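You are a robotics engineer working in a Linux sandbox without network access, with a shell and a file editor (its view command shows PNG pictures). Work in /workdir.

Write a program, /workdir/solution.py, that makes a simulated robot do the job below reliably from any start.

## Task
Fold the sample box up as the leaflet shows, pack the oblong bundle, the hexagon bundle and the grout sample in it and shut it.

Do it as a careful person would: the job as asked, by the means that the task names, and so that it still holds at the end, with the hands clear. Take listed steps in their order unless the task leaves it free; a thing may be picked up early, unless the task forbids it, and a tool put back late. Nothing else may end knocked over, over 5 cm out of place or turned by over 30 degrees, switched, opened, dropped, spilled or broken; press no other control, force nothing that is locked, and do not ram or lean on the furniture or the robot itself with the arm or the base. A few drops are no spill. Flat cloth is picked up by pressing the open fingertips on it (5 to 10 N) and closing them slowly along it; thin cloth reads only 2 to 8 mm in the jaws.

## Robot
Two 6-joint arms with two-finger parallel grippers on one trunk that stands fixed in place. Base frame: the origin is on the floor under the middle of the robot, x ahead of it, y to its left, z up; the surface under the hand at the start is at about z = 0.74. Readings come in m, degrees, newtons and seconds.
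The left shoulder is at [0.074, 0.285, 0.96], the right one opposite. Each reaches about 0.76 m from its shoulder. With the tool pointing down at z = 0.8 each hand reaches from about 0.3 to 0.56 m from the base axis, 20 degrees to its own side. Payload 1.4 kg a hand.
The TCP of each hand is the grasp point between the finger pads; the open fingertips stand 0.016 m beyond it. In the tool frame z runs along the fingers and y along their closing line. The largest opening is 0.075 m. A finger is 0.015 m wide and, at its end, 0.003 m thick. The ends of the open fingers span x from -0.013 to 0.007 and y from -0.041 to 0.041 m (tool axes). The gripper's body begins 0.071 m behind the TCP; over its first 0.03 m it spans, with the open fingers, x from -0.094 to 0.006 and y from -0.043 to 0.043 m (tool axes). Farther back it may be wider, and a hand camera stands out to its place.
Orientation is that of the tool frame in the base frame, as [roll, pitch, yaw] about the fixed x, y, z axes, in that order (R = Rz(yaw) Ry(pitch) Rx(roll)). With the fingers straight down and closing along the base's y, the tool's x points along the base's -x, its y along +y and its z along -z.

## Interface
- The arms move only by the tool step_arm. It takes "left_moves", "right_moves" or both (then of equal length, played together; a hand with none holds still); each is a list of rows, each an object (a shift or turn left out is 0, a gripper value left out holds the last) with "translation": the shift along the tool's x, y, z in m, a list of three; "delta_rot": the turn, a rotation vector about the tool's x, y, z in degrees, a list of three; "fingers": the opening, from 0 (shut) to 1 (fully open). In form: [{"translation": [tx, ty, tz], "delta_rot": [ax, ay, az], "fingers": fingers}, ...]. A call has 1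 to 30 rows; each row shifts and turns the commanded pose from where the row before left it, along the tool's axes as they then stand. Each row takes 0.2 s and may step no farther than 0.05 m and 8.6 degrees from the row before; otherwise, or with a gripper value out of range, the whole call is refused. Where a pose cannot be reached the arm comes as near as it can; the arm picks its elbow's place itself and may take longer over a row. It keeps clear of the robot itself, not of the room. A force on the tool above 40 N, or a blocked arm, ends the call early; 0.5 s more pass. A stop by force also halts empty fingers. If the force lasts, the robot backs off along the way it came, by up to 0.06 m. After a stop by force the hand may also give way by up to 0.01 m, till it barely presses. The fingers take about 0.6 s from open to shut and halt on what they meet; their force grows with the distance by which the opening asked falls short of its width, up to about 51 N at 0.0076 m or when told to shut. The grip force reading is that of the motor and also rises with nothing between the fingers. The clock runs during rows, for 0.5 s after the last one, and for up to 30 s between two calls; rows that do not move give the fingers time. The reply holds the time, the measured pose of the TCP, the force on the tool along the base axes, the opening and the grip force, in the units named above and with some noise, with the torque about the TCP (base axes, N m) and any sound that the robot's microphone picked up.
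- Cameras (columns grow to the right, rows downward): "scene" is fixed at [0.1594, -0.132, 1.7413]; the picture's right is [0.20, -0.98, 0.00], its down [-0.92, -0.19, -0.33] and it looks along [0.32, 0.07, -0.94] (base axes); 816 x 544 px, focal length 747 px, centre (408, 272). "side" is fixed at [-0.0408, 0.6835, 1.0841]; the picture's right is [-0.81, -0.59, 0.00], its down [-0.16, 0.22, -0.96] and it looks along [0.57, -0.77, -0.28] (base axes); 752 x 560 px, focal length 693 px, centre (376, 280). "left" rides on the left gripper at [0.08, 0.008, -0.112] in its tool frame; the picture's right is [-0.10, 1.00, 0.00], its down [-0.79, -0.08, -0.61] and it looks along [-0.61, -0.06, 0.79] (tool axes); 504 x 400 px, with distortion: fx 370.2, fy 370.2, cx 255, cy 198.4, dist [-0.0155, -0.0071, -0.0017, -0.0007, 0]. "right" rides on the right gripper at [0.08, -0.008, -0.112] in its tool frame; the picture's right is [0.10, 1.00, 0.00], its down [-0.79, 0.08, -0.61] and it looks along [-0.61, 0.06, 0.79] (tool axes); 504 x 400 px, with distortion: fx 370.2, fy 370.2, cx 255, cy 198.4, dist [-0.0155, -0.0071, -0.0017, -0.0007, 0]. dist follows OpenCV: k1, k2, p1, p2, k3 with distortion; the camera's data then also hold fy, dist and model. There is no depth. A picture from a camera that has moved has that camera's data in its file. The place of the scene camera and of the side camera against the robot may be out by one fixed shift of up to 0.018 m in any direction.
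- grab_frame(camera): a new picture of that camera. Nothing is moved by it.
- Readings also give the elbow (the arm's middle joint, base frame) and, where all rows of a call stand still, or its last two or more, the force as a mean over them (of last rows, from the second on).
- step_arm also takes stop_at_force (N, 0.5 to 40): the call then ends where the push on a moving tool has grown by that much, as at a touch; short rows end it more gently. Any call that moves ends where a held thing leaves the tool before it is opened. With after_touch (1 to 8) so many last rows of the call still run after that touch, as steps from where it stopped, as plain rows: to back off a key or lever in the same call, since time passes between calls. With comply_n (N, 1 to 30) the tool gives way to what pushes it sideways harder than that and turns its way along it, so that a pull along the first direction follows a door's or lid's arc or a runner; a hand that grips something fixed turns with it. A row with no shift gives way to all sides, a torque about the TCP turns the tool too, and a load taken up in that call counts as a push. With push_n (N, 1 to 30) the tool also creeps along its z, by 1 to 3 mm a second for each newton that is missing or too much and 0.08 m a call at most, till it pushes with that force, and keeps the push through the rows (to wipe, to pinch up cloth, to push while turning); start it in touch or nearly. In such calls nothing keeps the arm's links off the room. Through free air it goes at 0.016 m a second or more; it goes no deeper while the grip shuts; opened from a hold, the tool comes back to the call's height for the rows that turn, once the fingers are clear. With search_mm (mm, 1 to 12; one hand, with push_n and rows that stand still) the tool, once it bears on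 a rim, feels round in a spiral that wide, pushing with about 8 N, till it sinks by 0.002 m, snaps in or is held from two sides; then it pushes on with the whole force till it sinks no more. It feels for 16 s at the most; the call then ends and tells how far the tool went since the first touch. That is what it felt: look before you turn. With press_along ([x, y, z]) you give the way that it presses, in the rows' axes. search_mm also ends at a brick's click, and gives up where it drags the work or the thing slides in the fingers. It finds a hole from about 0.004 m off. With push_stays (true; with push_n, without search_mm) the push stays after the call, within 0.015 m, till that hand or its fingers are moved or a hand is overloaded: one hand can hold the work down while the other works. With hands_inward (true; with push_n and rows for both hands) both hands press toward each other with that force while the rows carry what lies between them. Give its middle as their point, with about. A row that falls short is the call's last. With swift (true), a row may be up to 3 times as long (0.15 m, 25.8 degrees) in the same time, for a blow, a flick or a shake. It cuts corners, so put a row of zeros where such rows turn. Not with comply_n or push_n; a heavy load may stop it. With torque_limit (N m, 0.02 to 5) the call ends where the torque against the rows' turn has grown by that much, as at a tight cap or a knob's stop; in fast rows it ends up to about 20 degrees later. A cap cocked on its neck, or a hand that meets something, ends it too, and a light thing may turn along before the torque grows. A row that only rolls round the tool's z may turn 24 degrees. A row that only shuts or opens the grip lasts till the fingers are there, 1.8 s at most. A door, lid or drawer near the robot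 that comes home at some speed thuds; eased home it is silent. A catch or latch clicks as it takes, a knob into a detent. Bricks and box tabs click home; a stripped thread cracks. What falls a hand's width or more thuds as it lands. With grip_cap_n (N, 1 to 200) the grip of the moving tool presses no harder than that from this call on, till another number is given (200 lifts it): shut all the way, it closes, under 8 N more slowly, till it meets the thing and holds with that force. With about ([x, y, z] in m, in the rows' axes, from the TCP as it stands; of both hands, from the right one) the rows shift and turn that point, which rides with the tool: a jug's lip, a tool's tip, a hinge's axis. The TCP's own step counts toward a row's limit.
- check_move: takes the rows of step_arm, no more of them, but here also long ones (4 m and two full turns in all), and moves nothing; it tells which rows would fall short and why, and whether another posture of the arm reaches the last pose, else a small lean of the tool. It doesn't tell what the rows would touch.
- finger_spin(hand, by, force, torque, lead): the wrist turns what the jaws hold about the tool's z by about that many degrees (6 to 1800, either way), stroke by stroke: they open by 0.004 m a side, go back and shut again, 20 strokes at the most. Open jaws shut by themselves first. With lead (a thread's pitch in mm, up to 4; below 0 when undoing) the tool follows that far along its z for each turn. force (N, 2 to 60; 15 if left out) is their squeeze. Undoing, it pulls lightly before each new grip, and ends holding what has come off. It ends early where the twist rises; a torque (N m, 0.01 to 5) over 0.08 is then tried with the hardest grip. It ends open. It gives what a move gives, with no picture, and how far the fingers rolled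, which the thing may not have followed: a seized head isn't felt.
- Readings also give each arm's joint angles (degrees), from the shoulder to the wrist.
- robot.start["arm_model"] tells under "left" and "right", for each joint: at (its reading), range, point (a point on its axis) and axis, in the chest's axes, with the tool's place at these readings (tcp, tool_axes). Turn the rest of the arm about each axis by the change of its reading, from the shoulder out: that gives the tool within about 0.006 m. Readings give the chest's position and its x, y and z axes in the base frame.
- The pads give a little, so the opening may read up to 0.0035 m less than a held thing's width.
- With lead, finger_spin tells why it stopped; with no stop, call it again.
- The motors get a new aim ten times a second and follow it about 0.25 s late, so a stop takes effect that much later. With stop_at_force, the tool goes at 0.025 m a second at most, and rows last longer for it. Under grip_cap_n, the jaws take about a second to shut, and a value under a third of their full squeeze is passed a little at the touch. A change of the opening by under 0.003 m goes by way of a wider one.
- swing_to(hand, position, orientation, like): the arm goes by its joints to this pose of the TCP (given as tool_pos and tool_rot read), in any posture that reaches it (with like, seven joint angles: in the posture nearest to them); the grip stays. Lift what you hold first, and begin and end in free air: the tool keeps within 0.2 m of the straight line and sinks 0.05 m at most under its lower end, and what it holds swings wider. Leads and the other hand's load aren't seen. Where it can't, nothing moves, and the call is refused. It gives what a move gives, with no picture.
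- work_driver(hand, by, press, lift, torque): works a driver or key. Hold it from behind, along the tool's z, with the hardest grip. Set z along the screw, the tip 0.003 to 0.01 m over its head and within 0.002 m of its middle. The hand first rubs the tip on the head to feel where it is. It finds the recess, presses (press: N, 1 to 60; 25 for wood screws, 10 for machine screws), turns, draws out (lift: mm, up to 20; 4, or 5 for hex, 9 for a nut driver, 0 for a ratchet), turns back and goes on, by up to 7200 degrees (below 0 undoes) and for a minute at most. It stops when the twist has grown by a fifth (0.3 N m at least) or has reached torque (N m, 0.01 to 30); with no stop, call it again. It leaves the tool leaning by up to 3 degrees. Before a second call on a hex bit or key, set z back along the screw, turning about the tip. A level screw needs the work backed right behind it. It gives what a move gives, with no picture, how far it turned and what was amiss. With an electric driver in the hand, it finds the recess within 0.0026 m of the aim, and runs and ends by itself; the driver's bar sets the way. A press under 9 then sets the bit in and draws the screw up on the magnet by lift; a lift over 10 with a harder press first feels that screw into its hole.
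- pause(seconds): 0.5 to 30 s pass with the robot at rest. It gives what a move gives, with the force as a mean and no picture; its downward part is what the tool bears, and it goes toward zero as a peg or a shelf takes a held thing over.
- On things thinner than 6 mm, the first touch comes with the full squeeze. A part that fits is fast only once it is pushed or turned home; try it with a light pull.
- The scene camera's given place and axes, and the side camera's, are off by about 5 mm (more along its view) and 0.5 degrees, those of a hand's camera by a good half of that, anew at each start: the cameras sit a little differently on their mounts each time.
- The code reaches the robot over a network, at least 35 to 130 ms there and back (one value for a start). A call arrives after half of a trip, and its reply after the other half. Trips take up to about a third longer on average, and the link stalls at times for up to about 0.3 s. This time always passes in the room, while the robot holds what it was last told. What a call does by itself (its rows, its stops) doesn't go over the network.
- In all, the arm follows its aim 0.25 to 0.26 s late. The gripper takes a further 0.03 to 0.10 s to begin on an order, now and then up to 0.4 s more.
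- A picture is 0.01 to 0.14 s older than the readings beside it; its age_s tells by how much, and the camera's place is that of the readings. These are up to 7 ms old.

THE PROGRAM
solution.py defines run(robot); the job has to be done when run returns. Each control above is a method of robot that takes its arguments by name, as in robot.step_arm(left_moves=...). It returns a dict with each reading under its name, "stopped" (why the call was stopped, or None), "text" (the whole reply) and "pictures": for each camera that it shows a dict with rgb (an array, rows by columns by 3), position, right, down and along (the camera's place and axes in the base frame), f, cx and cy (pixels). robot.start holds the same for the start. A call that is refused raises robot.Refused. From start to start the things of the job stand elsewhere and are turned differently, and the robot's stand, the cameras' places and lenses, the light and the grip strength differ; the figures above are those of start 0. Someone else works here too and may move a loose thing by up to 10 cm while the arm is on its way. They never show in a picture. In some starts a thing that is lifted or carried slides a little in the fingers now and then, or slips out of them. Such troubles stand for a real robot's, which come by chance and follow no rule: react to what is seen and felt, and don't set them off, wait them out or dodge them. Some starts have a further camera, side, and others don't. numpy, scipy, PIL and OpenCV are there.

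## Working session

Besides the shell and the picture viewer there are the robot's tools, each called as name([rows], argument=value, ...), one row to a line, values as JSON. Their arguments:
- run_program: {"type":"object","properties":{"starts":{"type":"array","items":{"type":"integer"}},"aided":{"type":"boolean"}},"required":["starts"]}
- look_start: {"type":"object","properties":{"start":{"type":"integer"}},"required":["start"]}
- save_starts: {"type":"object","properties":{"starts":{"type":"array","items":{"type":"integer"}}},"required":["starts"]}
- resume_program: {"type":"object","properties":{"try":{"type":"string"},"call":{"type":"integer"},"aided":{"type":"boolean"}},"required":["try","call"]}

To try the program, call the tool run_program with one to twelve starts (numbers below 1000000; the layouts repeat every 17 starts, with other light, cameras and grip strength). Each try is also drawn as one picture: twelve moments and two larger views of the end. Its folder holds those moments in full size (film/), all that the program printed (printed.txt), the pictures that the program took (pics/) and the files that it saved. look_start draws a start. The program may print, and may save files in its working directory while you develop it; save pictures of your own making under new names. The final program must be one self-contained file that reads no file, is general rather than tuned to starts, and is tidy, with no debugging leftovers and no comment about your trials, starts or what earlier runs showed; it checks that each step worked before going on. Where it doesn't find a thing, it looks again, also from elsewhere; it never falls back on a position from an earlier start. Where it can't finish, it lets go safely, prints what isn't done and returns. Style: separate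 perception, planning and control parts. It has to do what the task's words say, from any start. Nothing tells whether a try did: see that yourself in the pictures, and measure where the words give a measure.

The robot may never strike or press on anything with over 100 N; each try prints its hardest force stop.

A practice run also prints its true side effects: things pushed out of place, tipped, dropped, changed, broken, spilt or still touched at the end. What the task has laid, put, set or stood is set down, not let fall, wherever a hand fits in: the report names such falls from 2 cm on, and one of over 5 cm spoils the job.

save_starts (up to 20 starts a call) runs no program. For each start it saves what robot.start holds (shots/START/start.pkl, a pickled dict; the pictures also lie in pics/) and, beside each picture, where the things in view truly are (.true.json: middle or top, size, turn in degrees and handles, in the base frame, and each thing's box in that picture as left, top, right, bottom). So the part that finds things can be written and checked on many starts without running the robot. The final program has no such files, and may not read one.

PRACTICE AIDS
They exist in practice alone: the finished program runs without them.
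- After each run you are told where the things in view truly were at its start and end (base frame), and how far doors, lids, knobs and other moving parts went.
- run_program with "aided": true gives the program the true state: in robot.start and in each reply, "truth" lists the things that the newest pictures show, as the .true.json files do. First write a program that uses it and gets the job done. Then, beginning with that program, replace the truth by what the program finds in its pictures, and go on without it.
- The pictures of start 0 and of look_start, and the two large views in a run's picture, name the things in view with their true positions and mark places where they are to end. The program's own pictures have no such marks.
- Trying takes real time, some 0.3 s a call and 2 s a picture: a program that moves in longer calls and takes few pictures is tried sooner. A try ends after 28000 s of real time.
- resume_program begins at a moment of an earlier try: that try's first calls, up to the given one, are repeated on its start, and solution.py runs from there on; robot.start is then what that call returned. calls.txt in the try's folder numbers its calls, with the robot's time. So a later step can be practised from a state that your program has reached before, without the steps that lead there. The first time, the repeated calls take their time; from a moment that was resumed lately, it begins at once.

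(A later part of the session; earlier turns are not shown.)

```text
truly, parts that move: sample box left back ear turns from 90 (shut) to 0 (open) degrees: 0 at the start, -24 to 150 on the way, 89.4 at the end; sample box left side turns from 90 (shut) to 0 (open) degrees: 0 at the start, 0 to 144.8 on the way, 89.4 at the end; sample box left front ear turns from 90 (shut) to 0 (open) degrees: -0 at the start, -17.8 to 149.9 on the way, 89.6 at the end; sample box back wall turns from 90 (shut) to 0 (open) degrees: -0 at the start, -1.9 to 90.5 on the way, 87.5 at the end; sample box left lid wing turns from 90 (shut) to 0 (open) degrees: 0 at the start, 0 to 172 on the way, 103 at the end; sample box inner wall turns from 90 (shut) to 0 (open) degrees: -0 at the start, -0 to 108.9 on the way, 89 at the end; sample box wall top turns from 90 (shut) to 0 (open) degrees: -0 at the start, -0 to 96.6 on the way, 90.2 at the end; sample box lid turns from 90 (shut) to 0 (open) degrees: 0 at the start, -0.4 to 91.8 on the way, 91.5 at the end
the near side: a move was stopped: stopped in row 4 (left hand): the arm was blocked (hand on something outside); the commanded pose is now the measured one
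looking at the box: a move was stopped: out of reach
The box is folded, packed and shut.

start 105: the program ran to its end; ended at 1223 s after 953 calls; force stops 0; side effects: none; picture: runs/047_start105/film.png
truly, at the start (base frame, m): sample box middle [0.386, 0.162, 0.741], turned 14.0 degrees; oblong bundle middle [0.377, -0.187, 0.75], turned -127.0 degrees; sample box inside top [0.385, 0.164, 0.743], turned 14.0 degrees; hexagon bundle middle [0.243, -0.056, 0.75], turned 60.0 degrees; grout sample middle [0.504, -0.123, 0.755], turned -17.0 degrees; sample box left side middle [0.272, 0.133, 0.741], turned to 0.0 degrees (shut 90.0, open 0.0); sample box left front ear middle [0.299, 0.029, 0.741], turned to -0.0 degrees (shut 90.0, open 0.0); sample box front wall middle [0.413, 0.058, 0.741], turned to -0.0 degrees (shut 90.0, open 0.0); sample box left back ear middle [0.246, 0.236, 0.741], turned to 0.0 degrees (shut 90.0, open 0.0); sample box wall top middle [0.42, 0.03, 0.741], turned to -0.0 degrees (shut 90.0, open 0.0); sample box back wall middle [0.359, 0.266, 0.741], turned to -0.0 degrees (shut 90.0, open 0.0); sample box inner wall middle [0.427, 0.003, 0.741], turned to -0.0 degrees (shut 90.0, open 0.0); sample box right side middle [0.499, 0.192, 0.741], turned to 0.0 degrees (shut 90.0, open 0.0); sample box right front ear middle [0.526, 0.087, 0.741], turned to -0.0 degrees (shut 90.0, open 0.0); sample box left lid wing middle [0.229, 0.341, 0.741], turned to 0.0 degrees (shut 90.0, open 0.0); sample box right back ear middle [0.472, 0.295, 0.741], turned to 0.0 degrees (shut 90.0, open 0.0)
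truly, at the end (base frame, m): sample box middle [0.424, -0.064, 0.741], turned 1.0 degrees; oblong bundle middle [0.385, -0.053, 0.753], turned -89.0 degrees; sample box inside top [0.424, -0.063, 0.743], turned 1.0 degrees; hexagon bundle middle [0.457, -0.021, 0.753], turned -28.0 degrees; grout sample middle [0.46, -0.087, 0.758], turned 150.0 degrees; sample box wall top middle [0.425, -0.143, 0.793], turned to 86.7 degrees (shut 90.0, open 0.0); sample box lid middle [0.424, -0.057, 0.79], turned to 94.0 degrees (shut 90.0, open 0.0); sample box inner wall middle [0.425, -0.139, 0.768], turned to 92.5 degrees (shut 90.0, open 0.0); sample box lid flap middle [0.425, -0.134, 0.767], turned to 85.7 degrees (shut 90.0, open 0.0); sample box front wall middle [0.425, -0.146, 0.767], turned to 89.4 degrees (shut 90.0, open 0.0); sample box left front ear middle [0.363, -0.144, 0.767], turned to 89.6 degrees (shut 90.0, open 0.0); sample box right front ear middle [0.487, -0.142, 0.767], turned to 89.6 degrees (shut 90.0, open 0.0); sample box left lid wing middle [0.341, -0.061, 0.771], turned to 101.6 degrees (shut 90.0, open 0.0); sample box left side middle [0.333, -0.066, 0.767], turned to 89.6 degrees (shut 90.0, open 0.0); sample box right lid wing middle [0.508, -0.059, 0.771], turned to 99.2 degrees (shut 90.0, open 0.0); sample box right side middle [0.516, -0.063, 0.767], turned to 90.2 degrees (shut 90.0, open 0.0)
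truly, parts that move: sample box left side turns from 90 (shut) to 0 (open) degrees: 0 at the start, 0 to 145.5 on the way, 89.6 at the end; sample box left front ear turns from 90 (shut) to 0 (open) degrees: -0 at the start, -24 to 149.7 on the way, 89.6 at the end; sample box front wall turns from 90 (shut) to 0 (open) degrees: -0 at the start, -0.3 to 90.6 on the way, 89.4 at the end; sample box left back ear turns from 90 (shut) to 0 (open) degrees: 0 at the start, -25.9 to 150 on the way, 89.5 at the end; sample box wall top turns from 90 (shut) to 0 (open) degrees: -0 at the start, -0 to 87.8 on the way, 86.7 at the end; sample box back wall turns from 90 (shut) to 0 (open) degrees: -0 at the start, -1.2 to 90.5 on the way, 87.7 at the end; sample box inner wall turns from 90 (shut) to 0 (open) degrees: -0 at the start, -0 to 136.9 on the way, 92.5 at the end; sample box right side turns from 90 (shut) to 0 (open) degrees: 0 at the start, 0 to 154.5 on the way, 90.2 at the end
The box is folded, packed and shut.

start 106: the program ran to its end; ended at 1200 s after 963 calls; force stops 0; side effects: none; picture: runs/047_start106/film.png
truly, at the start (base frame, m): sample box middle [0.311, 0.165, 0.741], turned -18.0 degrees; oblong bundle middle [0.37, -0.219, 0.75], turned 160.0 degrees; sample box inside top [0.311, 0.166, 0.743], turned -18.0 degrees; hexagon bundle middle [0.319, -0.109, 0.75], turned 167.0 degrees; grout sample middle [0.614, -0.173, 0.755], turned 133.0 degrees; sample box front wall middle [0.279, 0.062, 0.741], turned to -0.0 degrees (shut 90.0, open 0.0); sample box wall top middle [0.27, 0.035, 0.741], turned to -0.0 degrees (shut 90.0, open 0.0); sample box right side middle [0.423, 0.129, 0.741], turned to 0.0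 degrees (shut 90.0, open 0.0); sample box left side middle [0.199, 0.2, 0.741], turned to 0.0 degrees (shut 90.0, open 0.0); sample box back wall middle [0.343, 0.267, 0.741], turned to -0.0 degrees (shut 90.0, open 0.0); sample box right front ear middle [0.39, 0.027, 0.741], turned to -0.0 degrees (shut 90.0, open 0.0); sample box inner wall middle [0.261, 0.008, 0.741], turned to -0.0 degrees (shut 90.0, open 0.0); sample box left front ear middle [0.167, 0.097, 0.741], turned to -0.0 degrees (shut 90.0, open 0.0); sample box right back ear middle [0.455, 0.231, 0.741], turned to 0.0 degrees (shut 90.0, open 0.0); sample box left back ear middle [0.231, 0.302, 0.741], turned to 0.0 degrees (shut 90.0, open 0.0); sample box lid middle [0.374, 0.364, 0.741], turned to 0.0 degrees (shut 90.0, open 0.0)
truly, at the end (base frame, m): sample box middle [0.409, -0.077, 0.741], turned 0.0 degrees; oblong bundle middle [0.372, -0.067, 0.753], turned -91.0 degrees; sample box inside top [0.409, -0.075, 0.743], turned 0.0 degrees; hexagon bundle middle [0.444, -0.039, 0.753], turned -90.0 degrees; grout sample middle [0.445, -0.098, 0.758], turned 126.0 degrees; sample box wall top middle [0.409, -0.155, 0.793], turned to 86.4 degrees (shut 90.0, open 0.0); sample box lid middle [0.409, -0.07, 0.79], turned to 94.0 degrees (shut 90.0, open 0.0); sample box inner wall middle [0.409, -0.151, 0.768], turned to 92.8 degrees (shut 90.0, open 0.0); sample box front wall middle [0.409, -0.159, 0.767], turned to 89.4 degrees (shut 90.0, open 0.0); sample box lid flap middle [0.409, -0.147, 0.767], turned to 85.7 degrees (shut 90.0, open 0.0); sample box right front ear middle [0.472, -0.155, 0.767], turned to 89.6 degrees (shut 90.0, open 0.0); sample box right lid wing middle [0.493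, -0.072, 0.771], turned to 98.4 degrees (shut 90.0, open 0.0); sample box right side middle [0.5, -0.076, 0.767], turned to 89.8 degrees (shut 90.0, open 0.0); sample box left lid wing middle [0.326, -0.073, 0.771], turned to 102.6 degrees (shut 90.0, open 0.0); sample box left side middle [0.317, -0.077, 0.767], turned to 89.5 degrees (shut 90.0, open 0.0); sample box back wall middle [0.408, 0.006, 0.767], turned to 87.7 degrees (shut 90.0, open 0.0)
truly, parts that move: sample box front wall turns from 90 (shut) to 0 (open) degrees: -0 at the start, -0.3 to 90.6 on the way, 89.4 at the end; sample box wall top turns from 90 (shut) to 0 (open) degrees: -0 at the start, -0.1 to 88.3 on the way, 86.4 at the end; sample box right side turns from 90 (shut) to 0 (open) degrees: 0 at the start, 0 to 158.4 on the way, 89.8 at the end; sample box left side turns from 90 (shut) to 0 (open) degrees: 0 at the start, 0 to 145.9 on the way, 89.5 at the end; sample box back wall turns from 90 (shut) to 0 (open) degrees: -0 at the start, -3 to 90.5 on the way, 87.7 at the end; sample box right front ear turns from 90 (shut) to 0 (open) degrees: -0 at the start, -65.8 to 149.4 on the way, 89.6 at the end; sample box inner wall turns from 90 (shut) to 0 (open) degrees: -0 at the start, -0.2 to 137.4 on the way, 92.8 at the end; sample box left front ear turns from 90 (shut) to 0 (open) degrees: -0 at the start, -23.5 to 150.2 on the way, 89.6 at the end
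The box is folded, packed and shut.

start 107: the program ran to its end; ended at 1316 s after 1044 calls; force stops 0; side effects: none; picture: runs/047_start107/film.png
truly, at the start (base frame, m): sample box middle [0.359, 0.128, 0.741], turned 54.0 degrees; oblong bundle middle [0.662, 0.043, 0.75], turned -24.0 degrees; sample box inside top [0.358, 0.129, 0.743], turned 54.0 degrees; hexagon bundle middle [0.569, -0.095, 0.75], turned 142.0 degrees; grout sample middle [0.526, -0.173, 0.755], turned 129.0 degrees; sample box back wall middle [0.272, 0.19, 0.741], turned to -0.0 degrees (shut 90.0, open 0.0); sample box left back ear middle [0.204, 0.095, 0.741], turned to 0.0 degrees (shut 90.0, open 0.0); sample box lid middle [0.19, 0.25, 0.741], turned to 0.0 degrees (shut 90.0, open 0.0); sample box right back ear middle [0.341, 0.285, 0.741], turned to 0.0 degrees (shut 90.0, open 0.0); sample box left side middle [0.291, 0.033, 0.741], turned to 0.0 degrees (shut 90.0, open 0.0); sample box right side middle [0.428, 0.222, 0.741], turned to 0.0 degrees (shut 90.0, open 0.0); sample box left lid wing middle [0.125, 0.166, 0.741], turned to 0.0 degrees (shut 90.0, open 0.0); sample box right lid wing middle [0.25, 0.339, 0.741], turned to 0.0 degrees (shut 90.0, open 0.0); sample box front wall middle [0.446, 0.065, 0.741], turned to -0.0 degrees (shut 90.0, open 0.0); sample box lid flap middle [0.111, 0.308, 0.741], turned to 0.0 degrees (shut 90.0, open 0.0); sample box wall top middle [0.47, 0.048, 0.741], turned to -0.0 degrees (shut 90.0, open 0.0)
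truly, at the end (base frame, m): sample box middle [0.432, -0.07, 0.741], turned 0.0 degrees; oblong bundle middle [0.397, -0.061, 0.753], turned 90.0 degrees; sample box inside top [0.432, -0.069, 0.743], turned 0.0 degrees; hexagon bundle middle [0.468, -0.03, 0.753], turned 29.0 degrees; grout sample middle [0.461, -0.094, 0.758], turned -119.0 degrees; sample box wall top middle [0.432, -0.149, 0.793], turned to 83.6 degrees (shut 90.0, open 0.0); sample box lid middle [0.432, -0.063, 0.791], turned to 93.2 degrees (shut 90.0, open 0.0); sample box lid flap middle [0.432, -0.141, 0.769], turned to 86.5 degrees (shut 90.0, open 0.0); sample box inner wall middle [0.432, -0.145, 0.768], turned to 95.6 degrees (shut 90.0, open 0.0); sample box front wall middle [0.432, -0.152, 0.767], turned to 89.5 degrees (shut 90.0, open 0.0); sample box right front ear middle [0.494, -0.149, 0.767], turned to 89.6 degrees (shut 90.0, open 0.0); sample box left front ear middle [0.37, -0.149, 0.767], turned to 89.6 degrees (shut 90.0, open 0.0); sample box right lid wing middle [0.516, -0.066, 0.772], turned to 98.1 degrees (shut 90.0, open 0.0); sample box right side middle [0.523, -0.07, 0.767], turned to 90.4 degrees (shut 90.0, open 0.0); sample box left lid wing middle [0.349, -0.067, 0.772], turned to 102.5 degrees (shut 90.0, open 0.0); sample box left side middle [0.34, -0.071, 0.767], turned to 90.3 degrees (shut 90.0, open 0.0)
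truly, parts that move: sample box back wall turns from 90 (shut) to 0 (open) degrees: -0 at the start, -0.8 to 90.5 on the way, 87.6 at the end; sample box left back ear turns from 90 (shut) to 0 (open) degrees: 0 at the start, -47.8 to 149.6 on the way, 89.5 at the end; sample box lid turns from 90 (shut) to 0 (open) degrees: 0 at the start, -0.5 to 93.2 on the way, 93.2 at the end; sample box right back ear turns from 90 (shut) to 0 (open) degrees: 0 at the start, -72.7 to 150.2 on the way, 89.5 at the end; sample box left side turns from 90 (shut) to 0 (open) degrees: 0 at the start, 0 to 151.6 on the way, 90.3 at the end; sample box right side turns from 90 (shut) to 0 (open) degrees: 0 at the start, 0 to 159.1 on the way, 90.4 at the end; sample box left lid wing turns from 90 (shut) to 0 (open) degrees: 0 at the start, 0 to 172 on the way, 102.5 at the end; sample box right lid wing turns from 90 (shut) to 0 (open) degrees: 0 at the start, 0 to 164.6 on the way, 98.1 at the end
moving the samples aside: no free way
moving the samples aside: it is not where it was
The box is folded, packed and shut.

start 108: the program ran to its end; ended at 1133 s after 935 calls; force stops 0; side effects: none; picture: runs/047_start108/film.png
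truly, at the start (base frame, m): sample box middle [0.405, 0.032, 0.741], turned -18.0 degrees; oblong bundle middle [0.535, -0.259, 0.75], turned -61.0 degrees; sample box inside top [0.405, 0.033, 0.743], turned -18.0 degrees; hexagon bundle middle [0.381, -0.212, 0.75], turned -151.0 degrees; grout sample middle [0.598, -0.146, 0.755], turned 53.0 degrees; sample box left side middle [0.294, 0.069, 0.741], turned to 0.0 degrees (shut 90.0, open 0.0); sample box left front ear middle [0.26, -0.033, 0.741], turned to -0.0 degrees (shut 90.0, open 0.0); sample box left back ear middle [0.328, 0.17, 0.741], turned to 0.0 degrees (shut 90.0, open 0.0); sample box inner wall middle [0.353, -0.124, 0.741], turned to -0.0 degrees (shut 90.0, open 0.0); sample box wall top middle [0.362, -0.097, 0.741], turned to -0.0 degrees (shut 90.0, open 0.0); sample box front wall middle [0.371, -0.07, 0.741], turned to -0.0 degrees (shut 90.0, open 0.0); sample box back wall middle [0.439, 0.133, 0.741], turned to -0.0 degrees (shut 90.0, open 0.0); sample box right front ear middle [0.482, -0.107, 0.741], turned to -0.0 degrees (shut 90.0, open 0.0); sample box left lid wing middle [0.371, 0.267, 0.741], turned to 0.0 degrees (shut 90.0, open 0.0); sample box right side middle [0.516, -0.005, 0.741], turned to 0.0 degrees (shut 90.0, open 0.0); sample box lid middle [0.471, 0.23, 0.741], turned to 0.0 degrees (shut 90.0, open 0.0)
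truly, at the end (base frame, m): sample box middle [0.428, -0.07, 0.741], turned 2.0 degrees; oblong bundle middle [0.464, -0.059, 0.753], turned 91.0 degrees; sample box inside top [0.428, -0.068, 0.743], turned 2.0 degrees; hexagon bundle middle [0.39, -0.033, 0.753], turned -106.0 degrees; grout sample middle [0.391, -0.095, 0.758], turned 142.0 degrees; sample box wall top middle [0.431, -0.148, 0.793], turned to 89.0 degrees (shut 90.0, open 0.0); sample box lid middle [0.428, -0.063, 0.79], turned to 94.1 degrees (shut 90.0, open 0.0); sample box inner wall middle [0.43, -0.144, 0.768], turned to 90.2 degrees (shut 90.0, open 0.0); sample box front wall middle [0.431, -0.151, 0.767], turned to 89.4 degrees (shut 90.0, open 0.0); sample box lid flap middle [0.43, -0.14, 0.767], turned to 85.6 degrees (shut 90.0, open 0.0); sample box right front ear middle [0.493, -0.146, 0.767], turned to 89.6 degrees (shut 90.0, open 0.0); sample box left front ear middle [0.368, -0.15, 0.767], turned to 89.6 degrees (shut 90.0, open 0.0); sample box left lid wing middle [0.344, -0.067, 0.771], turned to 98.7 degrees (shut 90.0, open 0.0); sample box right lid wing middle [0.512, -0.063, 0.771], turned to 98.4 degrees (shut 90.0, open 0.0); sample box left side middle [0.337, -0.072, 0.767], turned to 90.1 degrees (shut 90.0, open 0.0); sample box right side middle [0.52, -0.067, 0.767], turned to 90.0 degrees (shut 90.0, open 0.0)
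truly, parts that move: sample box left side turns from 90 (shut) to 0 (open) degrees: 0 at the start, 0 to 148.3 on the way, 90.1 at the end; sample box left front ear turns from 90 (shut) to 0 (open) degrees: -0 at the start, -34.8 to 149.3 on the way, 89.6 at the end; sample box left back ear turns from 90 (shut) to 0 (open) degrees: 0 at the start, -32.1 to 149.7 on the way, 89.5 at the end; sample box inner wall turns from 90 (shut) to 0 (open) degrees: -0 at the start, -0 to 137.9 on the way, 90.2 at the end; sample box wall top turns from 90 (shut) to 0 (open) degrees: -0 at the start, -0 to 91.1 on the way, 89 at the end; sample box front wall turns from 90 (shut) to 0 (open) degrees: -0 at the start, -0.3 to 90.6 on the way, 89.4 at the end; sample box back wall turns from 90 (shut) to 0 (open) degrees: -0 at the start, -3.4 to 90.5 on the way, 87.7 at the end; sample box right front ear turns from 90 (shut) to 0 (open) degrees: -0 at the start, -52.1 to 149.9 on the way, 89.6 at the end
packing the hexagon bundle: a move was stopped: stopped in row 10 (right hand): the held thing left the tool; the commanded pose is now the measured one
The box is folded, packed and shut.

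start 109: the program ran to its end; ended at 1264 s after 1013 calls; force stops 0; side effects: none; picture: runs/047_start109/film.png
truly, at the start (base frame, m): sample box middle [0.443, 0.143, 0.741], turned -9.0 degrees; oblong bundle middle [0.386, -0.288, 0.75], turned -101.0 degrees; sample box inside top [0.443, 0.145, 0.743], turned -9.0 degrees; hexagon bundle middle [0.457, -0.166, 0.75], turned 74.0 degrees; grout sample middle [0.518, -0.301, 0.755], turned 31.0 degrees; sample box left front ear middle [0.311, 0.056, 0.741], turned to -0.0 degrees (shut 90.0, open 0.0); sample box left side middle [0.328, 0.162, 0.741], turned to 0.0 degrees (shut 90.0, open 0.0); sample box front wall middle [0.426, 0.038, 0.741], turned to -0.0 degrees (shut 90.0, open 0.0); sample box wall top middle [0.422, 0.009, 0.741], turned to -0.0 degrees (shut 90.0, open 0.0); sample box inner wall middle [0.417, -0.019, 0.741], turned to -0.0 degrees (shut 90.0, open 0.0); sample box left back ear middle [0.345, 0.267, 0.741], turned to 0.0 degrees (shut 90.0, open 0.0); sample box back wall middle [0.46, 0.249, 0.741], turned to -0.0 degrees (shut 90.0, open 0.0); sample box right front ear middle [0.542, 0.019, 0.741], turned to -0.0 degrees (shut 90.0, open 0.0); sample box right side middle [0.559, 0.125, 0.741], turned to 0.0 degrees (shut 90.0, open 0.0); sample box left lid wing middle [0.372, 0.37, 0.741], turned to 0.0 degrees (shut 90.0, open 0.0); sample box right back ear middle [0.576, 0.23, 0.741], turned to 0.0 degrees (shut 90.0, open 0.0)
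truly, at the end (base frame, m): sample box middle [0.427, -0.061, 0.741], turned 2.0 degrees; oblong bundle middle [0.458, -0.05, 0.753], turned 92.0 degrees; sample box inside top [0.427, -0.06, 0.743], turned 2.0 degrees; hexagon bundle middle [0.383, -0.021, 0.753], turned 141.0 degrees; sample box wall top middle [0.429, -0.14, 0.793], turned to 84.3 degrees (shut 90.0, open 0.0); sample box lid middle [0.426, -0.054, 0.79], turned to 94.3 degrees (shut 90.0, open 0.0); sample box inner wall middle [0.429, -0.136, 0.768], turned to 94.9 degrees (shut 90.0, open 0.0); sample box front wall middle [0.429, -0.143, 0.767], turned to 89.5 degrees (shut 90.0, open 0.0); sample box lid flap middle [0.429, -0.131, 0.766], turned to 85.4 degrees (shut 90.0, open 0.0); sample box left front ear middle [0.367, -0.142, 0.767], turned to 89.6 degrees (shut 90.0, open 0.0); sample box right front ear middle [0.491, -0.138, 0.767], turned to 89.6 degrees (shut 90.0, open 0.0); sample box left lid wing middle [0.344, -0.059, 0.77], turned to 102.8 degrees (shut 90.0, open 0.0); sample box left side middle [0.335, -0.064, 0.767], turned to 90.6 degrees (shut 90.0, open 0.0); sample box right lid wing middle [0.51, -0.054, 0.77], turned to 98.8 degrees (shut 90.0, open 0.0); sample box right side middle [0.518, -0.058, 0.767], turned to 89.6 degrees (shut 90.0, open 0.0); sample box back wall middle [0.424, 0.021, 0.767], turned to 87.7 degrees (shut 90.0, open 0.0)
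truly, parts that move: sample box left front ear turns from 90 (shut) to 0 (open) degrees: -0 at the start, -71.4 to 150 on the way, 89.6 at the end; sample box left side turns from 90 (shut) to 0 (open) degrees: 0 at the start, 0 to 158.8 on the way, 90.6 at the end; sample box front wall turns from 90 (shut) to 0 (open) degrees: -0 at the start, -0.3 to 90.6 on the way, 89.5 at the end; sample box wall top turns from 90 (shut) to 0 (open) degrees: -0 at the start, -0 to 87.1 on the way, 84.3 at the end; sample box inner wall turns from 90 (shut) to 0 (open) degrees: -0 at the start, -0 to 136 on the way, 94.9 at the end; sample box left back ear turns from 90 (shut) to 0 (open) degrees: 0 at the start, -71.4 to 149.3 on the way, 89.5 at the end; sample box back wall turns from 90 (shut) to 0 (open) degrees: -0 at the start, -0.4 to 90.5 on the way, 87.7 at the end; sample box right front ear turns from 90 (shut) to 0 (open) degrees: -0 at the start, -22.6 to 149.6 on the way, 89.6 at the end
the far side: the box is not bent as it seemed
the near wing: a move was stopped: stopped in row 1 (right hand): the arm was blocked (hand on something outside); the commanded pose is now the measured one
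The box is folded, packed and shut.

start 110: the program ran to its end; ended at 1430 s after 1212 calls; force stops 1, the hardest at 40 N; side effects: none; picture: runs/047_start110/film.png
truly, at the start (base frame, m): sample box middle [0.395, 0.108, 0.741], turned 39.0 degrees; oblong bundle middle [0.495, -0.144, 0.75], turned -123.0 degrees; sample box inside top [0.394, 0.11, 0.743], turned 39.0 degrees; hexagon bundle middle [0.321, -0.141, 0.75], turned 14.0 degrees; grout sample middle [0.515, -0.251, 0.755], turned -102.0 degrees; sample box left side middle [0.304, 0.035, 0.741], turned to 0.0 degrees (shut 90.0, open 0.0); sample box left back ear middle [0.237, 0.118, 0.741], turned to 0.0 degrees (shut 90.0, open 0.0); sample box back wall middle [0.328, 0.192, 0.741], turned to -0.0 degrees (shut 90.0, open 0.0); sample box left front ear middle [0.371, -0.049, 0.741], turned to -0.0 degrees (shut 90.0, open 0.0); sample box front wall middle [0.462, 0.024, 0.741], turned to -0.0 degrees (shut 90.0, open 0.0); sample box wall top middle [0.48, 0.002, 0.741], turned to -0.0 degrees (shut 90.0, open 0.0); sample box right side middle [0.487, 0.181, 0.741], turned to -0.0 degrees (shut 90.0, open 0.0); sample box inner wall middle [0.498, -0.02, 0.741], turned to -0.0 degrees (shut 90.0, open 0.0); sample box left lid wing middle [0.179, 0.208, 0.741], turned to 0.0 degrees (shut 90.0, open 0.0); sample box lid middle [0.264, 0.272, 0.741], turned to -0.0 degrees (shut 90.0, open 0.0); sample box right back ear middle [0.42, 0.265, 0.741], turned to 0.0 degrees (shut 90.0, open 0.0)
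truly, at the end (base frame, m): sample box middle [0.387, -0.08, 0.741], turned 10.0 degrees; oblong bundle middle [0.416, -0.054, 0.753], turned -82.0 degrees; sample box inside top [0.387, -0.079, 0.743], turned 10.0 degrees; hexagon bundle middle [0.345, -0.046, 0.753], turned -41.0 degrees; grout sample middle [0.356, -0.114, 0.758], turned 147.0 degrees; sample box lid flap middle [0.368, 0.027, 0.954], turned to 5.8 degrees (shut 90.0, open 0.0); sample box lid middle [0.367, 0.031, 0.857], turned to 41.3 degrees (shut 90.0, open 0.0); sample box right lid wing middle [0.453, 0.027, 0.86], turned to 97.8 degrees (shut 90.0, open 0.0); sample box left lid wing middle [0.289, -0.003, 0.86], turned to 101.6 degrees (shut 90.0, open 0.0); sample box right back ear middle [0.435, 0.008, 0.767], turned to 88.8 degrees (shut 90.0, open 0.0); sample box back wall middle [0.37, 0.016, 0.761], turned to 49.7 degrees (shut 90.0, open 0.0); sample box wall top middle [0.401, -0.158, 0.793], turned to 90.4 degrees (shut 90.0, open 0.0); sample box left back ear middle [0.311, -0.014, 0.767], turned to 88.7 degrees (shut 90.0, open 0.0); sample box left side middle [0.297, -0.097, 0.767], turned to 89.2 degrees (shut 90.0, open 0.0); sample box right side middle [0.477, -0.064, 0.767], turned to 89.3 degrees (shut 90.0, open 0.0); sample box inner wall middle [0.4, -0.154, 0.767], turned to 88.8 degrees (shut 90.0, open 0.0)
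truly, parts that move: sample box left side turns from 90 (shut) to 0 (open) degrees: 0 at the start, 0 to 151.8 on the way, 89.2 at the end; sample box left back ear turns from 90 (shut) to 0 (open) degrees: 0 at the start, -48.7 to 150.2 on the way, 88.7 at the end; sample box back wall turns from 90 (shut) to 0 (open) degrees: -0 at the start, -1.4 to 90.5 on the way, 49.7 at the end; sample box left front ear turns from 90 (shut) to 0 (open) degrees: -0 at the start, -42.3 to 149.7 on the way, 89.6 at the end; sample box front wall turns from 90 (shut) to 0 (open) degrees: -0 at the start, -0.3 to 90.5 on the way, 89.4 at the end; sample box wall top turns from 90 (shut) to 0 (open) degrees: -0 at the start, -0 to 91.2 on the way, 90.4 at the end; sample box right side turns from 90 (shut) to 0 (open) degrees: -0 at the start, -0 to 158.9 on the way, 89.3 at the end; sample box inner wall turns from 90 (shut) to 0 (open) degrees: -0 at the start, -0 to 110.3 on the way, 88.8 at the end
the near wing: a move was stopped: stopped in row 2 (right hand): the arm was blocked (hand on something outside); the commanded pose is now the measured one
shutting the lid: the card does not give
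shutting the lid: the card does not give
shutting the lid: the card does not give
shutting the lid: no way to shut the lid
shutting the lid: no way to shut the lid
Gave up on shutting the lid. Not done: shutting the box.

start 111: the program ran to its end; ended at 1299 s after 1040 calls; force stops 0; side effects: none; picture: runs/047_start111/film.png
truly, at the start (base frame, m): sample box middle [0.431, -0.001, 0.741], turned 9.0 degrees; oblong bundle middle [0.42, -0.293, 0.75], turned 106.0 degrees; sample box inside top [0.43, 0.001, 0.743], turned 9.0 degrees; hexagon bundle middle [0.314, -0.195, 0.75], turned 2.0 degrees; grout sample middle [0.696, -0.176, 0.755], turned 122.0 degrees; sample box left back ear middle [0.298, 0.086, 0.741], turned to 0.0 degrees (shut 90.0, open 0.0); sample box left side middle [0.315, -0.02, 0.741], turned to 0.0 degrees (shut 90.0, open 0.0); sample box left front ear middle [0.333, -0.126, 0.741], turned to -0.0 degrees (shut 90.0, open 0.0); sample box inner wall middle [0.457, -0.163, 0.741], turned to -0.0 degrees (shut 90.0, open 0.0); sample box left lid wing middle [0.291, 0.192, 0.741], turned to 0.0 degrees (shut 90.0, open 0.0); sample box wall top middle [0.453, -0.135, 0.741], turned to -0.0 degrees (shut 90.0, open 0.0); sample box back wall middle [0.413, 0.105, 0.741], turned to -0.0 degrees (shut 90.0, open 0.0); sample box front wall middle [0.448, -0.106, 0.741], turned to -0.0 degrees (shut 90.0, open 0.0); sample box lid middle [0.397, 0.206, 0.741], turned to 0.0 degrees (shut 90.0, open 0.0); sample box right front ear middle [0.564, -0.088, 0.741], turned to -0.0 degrees (shut 90.0, open 0.0); sample box right back ear middle [0.529, 0.124, 0.741], turned to 0.0 degrees (shut 90.0, open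 0.0)
truly, at the end (base frame, m): sample box middle [0.427, -0.075, 0.741], turned 2.0 degrees; oblong bundle middle [0.387, -0.068, 0.753], turned -88.0 degrees; sample box inside top [0.427, -0.074, 0.743], turned 2.0 degrees; grout sample middle [0.457, -0.092, 0.758], turned 166.0 degrees; sample box wall top middle [0.43, -0.154, 0.793], turned to 85.7 degrees (shut 90.0, open 0.0); sample box lid middle [0.427, -0.068, 0.79], turned to 94.1 degrees (shut 90.0, open 0.0); sample box inner wall middle [0.43, -0.15, 0.768], turned to 93.4 degrees (shut 90.0, open 0.0); sample box lid flap middle [0.43, -0.145, 0.767], turned to 85.7 degrees (shut 90.0, open 0.0); sample box front wall middle [0.43, -0.157, 0.767], turned to 89.4 degrees (shut 90.0, open 0.0); sample box left front ear middle [0.368, -0.156, 0.767], turned to 89.6 degrees (shut 90.0, open 0.0); sample box right front ear middle [0.493, -0.151, 0.767], turned to 89.6 degrees (shut 90.0, open 0.0); sample box left lid wing middle [0.344, -0.074, 0.771], turned to 102.8 degrees (shut 90.0, open 0.0); sample box left side middle [0.335, -0.079, 0.767], turned to 89.5 degrees (shut 90.0, open 0.0); sample box right lid wing middle [0.511, -0.067, 0.77], turned to 98.4 degrees (shut 90.0, open 0.0); sample box right side middle [0.519, -0.071, 0.767], turned to 89.6 degrees (shut 90.0, open 0.0); sample box back wall middle [0.424, 0.007, 0.767], turned to 87.7 degrees (shut 90.0, open 0.0)
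truly, parts that move: sample box left back ear turns from 90 (shut) to 0 (open) degrees: 0 at the start, -3.4 to 149.2 on the way, 89.5 at the end; sample box left side turns from 90 (shut) to 0 (open) degrees: 0 at the start, 0 to 136.3 on the way, 89.5 at the end; sample box left front ear turns from 90 (shut) to 0 (open) degrees: -0 at the start, -3.5 to 150.5 on the way, 89.6 at the end; sample box inner wall turns from 90 (shut) to 0 (open) degrees: -0 at the start, -0 to 126.1 on the way, 93.4 at the end; sample box left lid wing turns from 90 (shut) to 0 (open) degrees: 0 at the start, 0 to 172 on the way, 102.8 at the end; sample box wall top turns from 90 (shut) to 0 (open) degrees: -0 at the start, -0 to 87.9 on the way, 85.7 at the end; sample box back wall turns from 90 (shut) to 0 (open) degrees: -0 at the start, -3.1 to 90.5 on the way, 87.7 at the end; sample box front wall turns from 90 (shut) to 0 (open) degrees: -0 at the start, -0.3 to 90.6 on the way, 89.4 at the end
the near wing: a move was stopped: stopped in row 1 (right hand): the arm was blocked (hand on something outside); the commanded pose is now the measured one
The box is folded, packed and shut.

start 112: the program ran to its end; ended at 1216 s after 987 calls; force stops 0; side effects: none; picture: runs/047_start112/film.png
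truly, at the start (base frame, m): sample box middle [0.37, 0.226, 0.741], turned 5.0 degrees; oblong bundle middle [0.485, -0.237, 0.75], turned 25.0 degrees; sample box inside top [0.369, 0.227, 0.743], turned 5.0 degrees; hexagon bundle middle [0.308, -0.148, 0.75], turned 164.0 degrees; grout sample middle [0.247, 0.006, 0.755], turned 98.0 degrees; sample box left front ear middle [0.262, 0.109, 0.741], turned to -0.0 degrees (shut 90.0, open 0.0); sample box front wall middle [0.378, 0.119, 0.741], turned to -0.0 degrees (shut 90.0, open 0.0); sample box wall top middle [0.381, 0.09, 0.741], turned to -0.0 degrees (shut 90.0, open 0.0); sample box inner wall middle [0.383, 0.062, 0.741], turned to -0.0 degrees (shut 90.0, open 0.0); sample box left side middle [0.253, 0.216, 0.741], turned to 0.0 degrees (shut 90.0, open 0.0); sample box right front ear middle [0.495, 0.128, 0.741], turned to -0.0 degrees (shut 90.0, open 0.0); sample box right side middle [0.486, 0.235, 0.741], turned to 0.0 degrees (shut 90.0, open 0.0); sample box left back ear middle [0.244, 0.322, 0.741], turned to 0.0 degrees (shut 90.0, open 0.0); sample box back wall middle [0.361, 0.333, 0.741], turned to -0.0 degrees (shut 90.0, open 0.0); sample box right back ear middle [0.477, 0.342, 0.741], turned to 0.0 degrees (shut 90.0, open 0.0); leaflet middle [0.673, 0.187, 0.873], turned -91.0 degrees
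truly, at the end (base frame, m): sample box middle [0.432, -0.056, 0.741], turned 3.0 degrees; oblong bundle middle [0.465, -0.045, 0.753], turned 93.0 degrees; sample box inside top [0.432, -0.055, 0.743], turned 3.0 degrees; hexagon bundle middle [0.395, -0.018, 0.753], turned 83.0 degrees; grout sample middle [0.397, -0.081, 0.758], turned -142.0 degrees; sample box wall top middle [0.437, -0.135, 0.793], turned to 85.3 degrees (shut 90.0, open 0.0); sample box lid middle [0.432, -0.051, 0.79], turned to 92.8 degrees (shut 90.0, open 0.0); sample box inner wall middle [0.437, -0.131, 0.768], turned to 93.9 degrees (shut 90.0, open 0.0); sample box front wall middle [0.437, -0.138, 0.767], turned to 89.5 degrees (shut 90.0, open 0.0); sample box lid flap middle [0.436, -0.127, 0.766], turned to 87.2 degrees (shut 90.0, open 0.0); sample box left front ear middle [0.374, -0.138, 0.767], turned to 89.6 degrees (shut 90.0, open 0.0); sample box left lid wing middle [0.348, -0.058, 0.77], turned to 97.6 degrees (shut 90.0, open 0.0); sample box left side middle [0.341, -0.062, 0.767], turned to 89.5 degrees (shut 90.0, open 0.0); sample box right lid wing middle [0.515, -0.048, 0.77], turned to 100.4 degrees (shut 90.0, open 0.0); sample box left back ear middle [0.365, 0.018, 0.767], turned to 89.5 degrees (shut 90.0, open 0.0); sample box right side middle [0.524, -0.051, 0.767], turned to 89.5 degrees (shut 90.0, open 0.0)
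truly, parts that move: sample box left front ear turns from 90 (shut) to 0 (open) degrees: -0 at the start, -25.4 to 150.4 on the way, 89.6 at the end; sample box front wall turns from 90 (shut) to 0 (open) degrees: -0 at the start, -0.3 to 90.6 on the way, 89.5 at the end; sample box wall top turns from 90 (shut) to 0 (open) degrees: -0 at the start, -0.1 to 87.4 on the way, 85.3 at the end; sample box inner wall turns from 90 (shut) to 0 (open) degrees: -0 at the start, -0 to 131.5 on the way, 93.9 at the end; sample box left side turns from 90 (shut) to 0 (open) degrees: 0 at the start, 0 to 146.8 on the way, 89.5 at the end; sample box right front ear turns from 90 (shut) to 0 (open) degrees: -0 at the start, -19.1 to 149.4 on the way, 89.6 at the end; sample box right side turns from 90 (shut) to 0 (open) degrees: 0 at the start, 0 to 143.3 on the way, 89.5 at the end; sample box left back ear turns from 90 (shut) to 0 (open) degrees: 0 at the start, -27.9 to 149.9 on the way, 89.5 at the end
The box is folded, packed and shut.

start 113: the program ran to its end; ended at 1190 s after 917 calls; force stops 0; side effects: none; picture: runs/047_start113/film.png
truly, at the start (base frame, m): sample box middle [0.436, 0.076, 0.741], turned 16.0 degrees; oblong bundle middle [0.489, -0.234, 0.75], turned -14.0 degrees; sample box inside top [0.435, 0.078, 0.743], turned 16.0 degrees; hexagon bundle middle [0.333, -0.143, 0.75], turned 58.0 degrees; grout sample middle [0.676, -0.193, 0.755], turned -45.0 degrees; sample box left back ear middle [0.294, 0.147, 0.741], turned to 0.0 degrees (shut 90.0, open 0.0); sample box left side middle [0.323, 0.044, 0.741], turned to 0.0 degrees (shut 90.0, open 0.0); sample box back wall middle [0.406, 0.179, 0.741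], turned to -0.0 degrees (shut 90.0, open 0.0); sample box left lid wing middle [0.275, 0.251, 0.741], turned to 0.0 degrees (shut 90.0, open 0.0); sample box left front ear middle [0.353, -0.059, 0.741], turned to -0.0 degrees (shut 90.0, open 0.0); sample box lid middle [0.379, 0.277, 0.741], turned to 0.0 degrees (shut 90.0, open 0.0); sample box front wall middle [0.465, -0.027, 0.741], turned to -0.0 degrees (shut 90.0, open 0.0); sample box right back ear middle [0.519, 0.211, 0.741], turned to 0.0 degrees (shut 90.0, open 0.0); sample box wall top middle [0.473, -0.055, 0.741], turned to -0.0 degrees (shut 90.0, open 0.0); sample box right side middle [0.548, 0.108, 0.741], turned to 0.0 degrees (shut 90.0, open 0.0); sample box inner wall middle [0.481, -0.082, 0.741], turned to -0.0 degrees (shut 90.0, open 0.0)
truly, at the end (base frame, m): sample box middle [0.44, -0.065, 0.741], turned 2.0 degrees; oblong bundle middle [0.476, -0.053, 0.753], turned 94.0 degrees; sample box inside top [0.44, -0.063, 0.743], turned 2.0 degrees; grout sample middle [0.405, -0.088, 0.758], turned 5.0 degrees; sample box wall top middle [0.443, -0.144, 0.793], turned to 86.2 degrees (shut 90.0, open 0.0); sample box lid middle [0.439, -0.06, 0.79], turned to 92.6 degrees (shut 90.0, open 0.0); sample box inner wall middle [0.443, -0.14, 0.768], turned to 93.0 degrees (shut 90.0, open 0.0); sample box lid flap middle [0.443, -0.136, 0.767], turned to 87.5 degrees (shut 90.0, open 0.0); sample box front wall middle [0.443, -0.147, 0.767], turned to 89.4 degrees (shut 90.0, open 0.0); sample box left front ear middle [0.381, -0.146, 0.767], turned to 89.6 degrees (shut 90.0, open 0.0); sample box left lid wing middle [0.357, -0.066, 0.771], turned to 102.3 degrees (shut 90.0,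 open 0.0); sample box right front ear middle [0.506, -0.141, 0.767], turned to 89.6 degrees (shut 90.0, open 0.0); sample box left side middle [0.348, -0.069, 0.767], turned to 89.4 degrees (shut 90.0, open 0.0); sample box right lid wing middle [0.524, -0.058, 0.77], turned to 96.7 degrees (shut 90.0, open 0.0); sample box right side middle [0.531, -0.061, 0.767], turned to 89.5 degrees (shut 90.0, open 0.0); sample box left back ear middle [0.373, 0.01, 0.767], turned to 89.6 degrees (shut 90.0, open 0.0)
truly, parts that move: sample box left back ear turns from 90 (shut) to 0 (open) degrees: 0 at the start, -25.1 to 150 on the way, 89.6 at the end; sample box left side turns from 90 (shut) to 0 (open) degrees: 0 at the start, 0 to 145.3 on the way, 89.4 at the end; sample box back wall turns from 90 (shut) to 0 (open) degrees: -0 at the start, -1.5 to 90.5 on the way, 89.2 at the end; sample box left lid wing turns from 90 (shut) to 0 (open) degrees: 0 at the start, 0 to 171.2 on the way, 102.3 at the end; sample box left front ear turns from 90 (shut) to 0 (open) degrees: -0 at the start, -25.1 to 149.8 on the way, 89.6 at the end; sample box lid turns from 90 (shut) to 0 (open) degrees: 0 at the start, -0.5 to 92.6 on the way, 92.6 at the end; sample box front wall turns from 90 (shut) to 0 (open) degrees: -0 at the start, -0.3 to 90.5 on the way, 89.4 at the end; sample box right back ear turns from 90 (shut) to 0 (open) degrees: 0 at the start, -55.6 to 149.6 on the way, 89.6 at the end
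moving the samples aside: it is not where it was
The box is folded, packed and shut.
```

View /workdir/runs/047_start109/film.png

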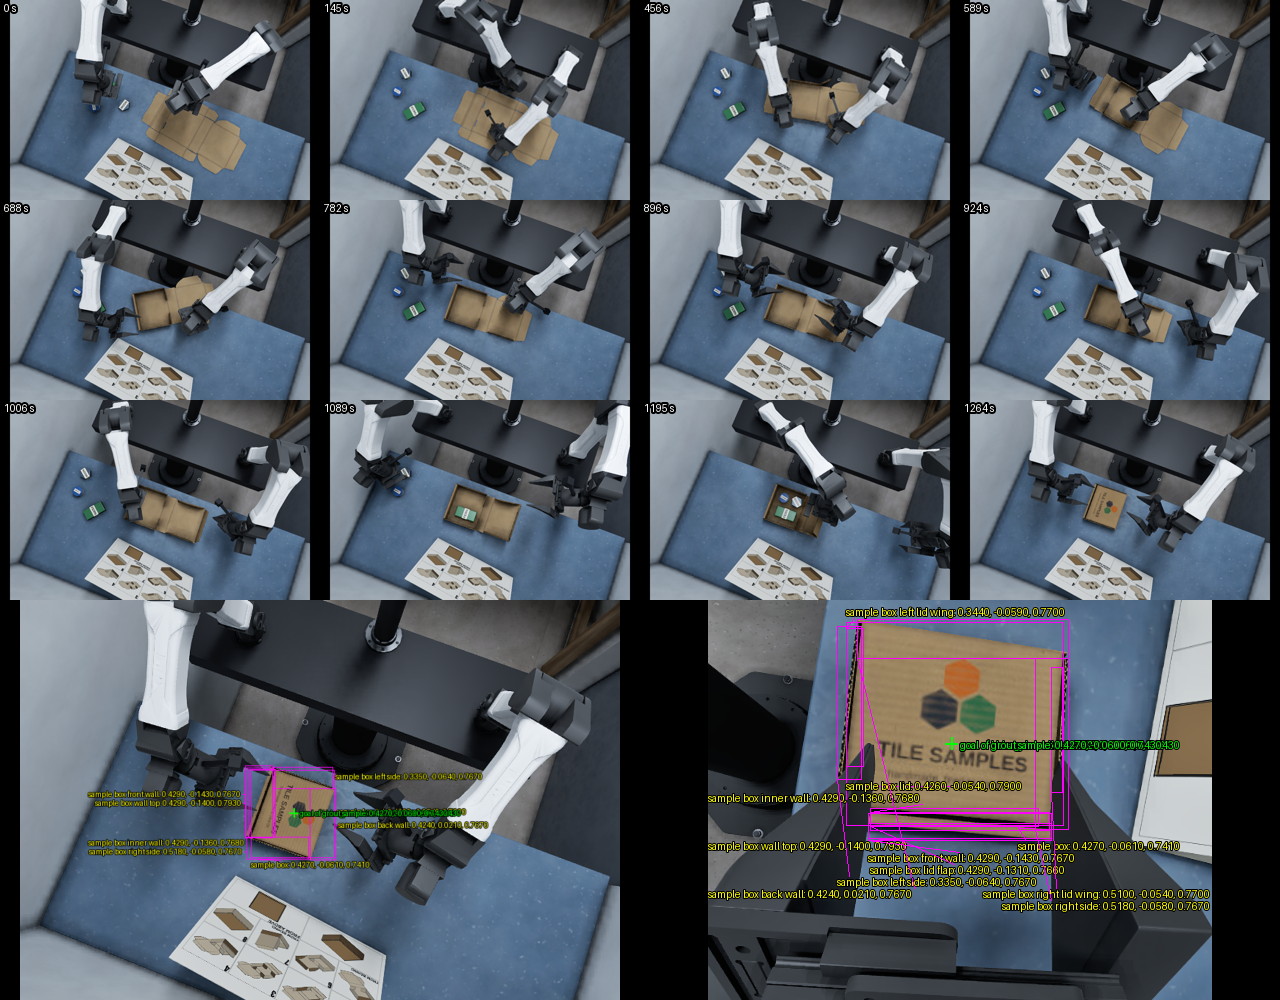

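```bash
cd /workdir; ls runs/047_start110; ls runs/047_start110/pics | tail -90 | grep png | tr '\n' ' '; echo; sed -n '900,903p' runs/047_start110/calls.txt | cut -c1-300; wc -l runs/047_start110/calls.txt
```

```text
calls.txt
film
film.png
pics
printed.txt
solution.py
799_scene.png 803_right.png 804_left.png 805_scene.png 830_left.png 831_right.png 832_scene.png 835_right.png 836_left.png 837_scene.png 839_left.png 840_scene.png 848_left.png 849_right.png 850_scene.png 855_left.png 856_right.png 857_scene.png 890_left.png 891_right.png 892_scene.png 896_left.png 897_right.png 898_scene.png 913_left.png 914_right.png 915_scene.png 919_left.png 920_right.png 921_scene.png 957_left.png 958_right.png 959_scene.png 962_left.png 963_right.png 964_scene.png 965_right.png 976_right.png 977_left.png 978_scene.png 988_right.png 991_left.png 992_right.png 993_scene.png 994_right.png 
900 1092.5 s step_arm
901 1093.3 s step_arm
902 1094.0 s step_arm
903 1094.8 s step_arm
1212 runs/047_start110/calls.txt
```

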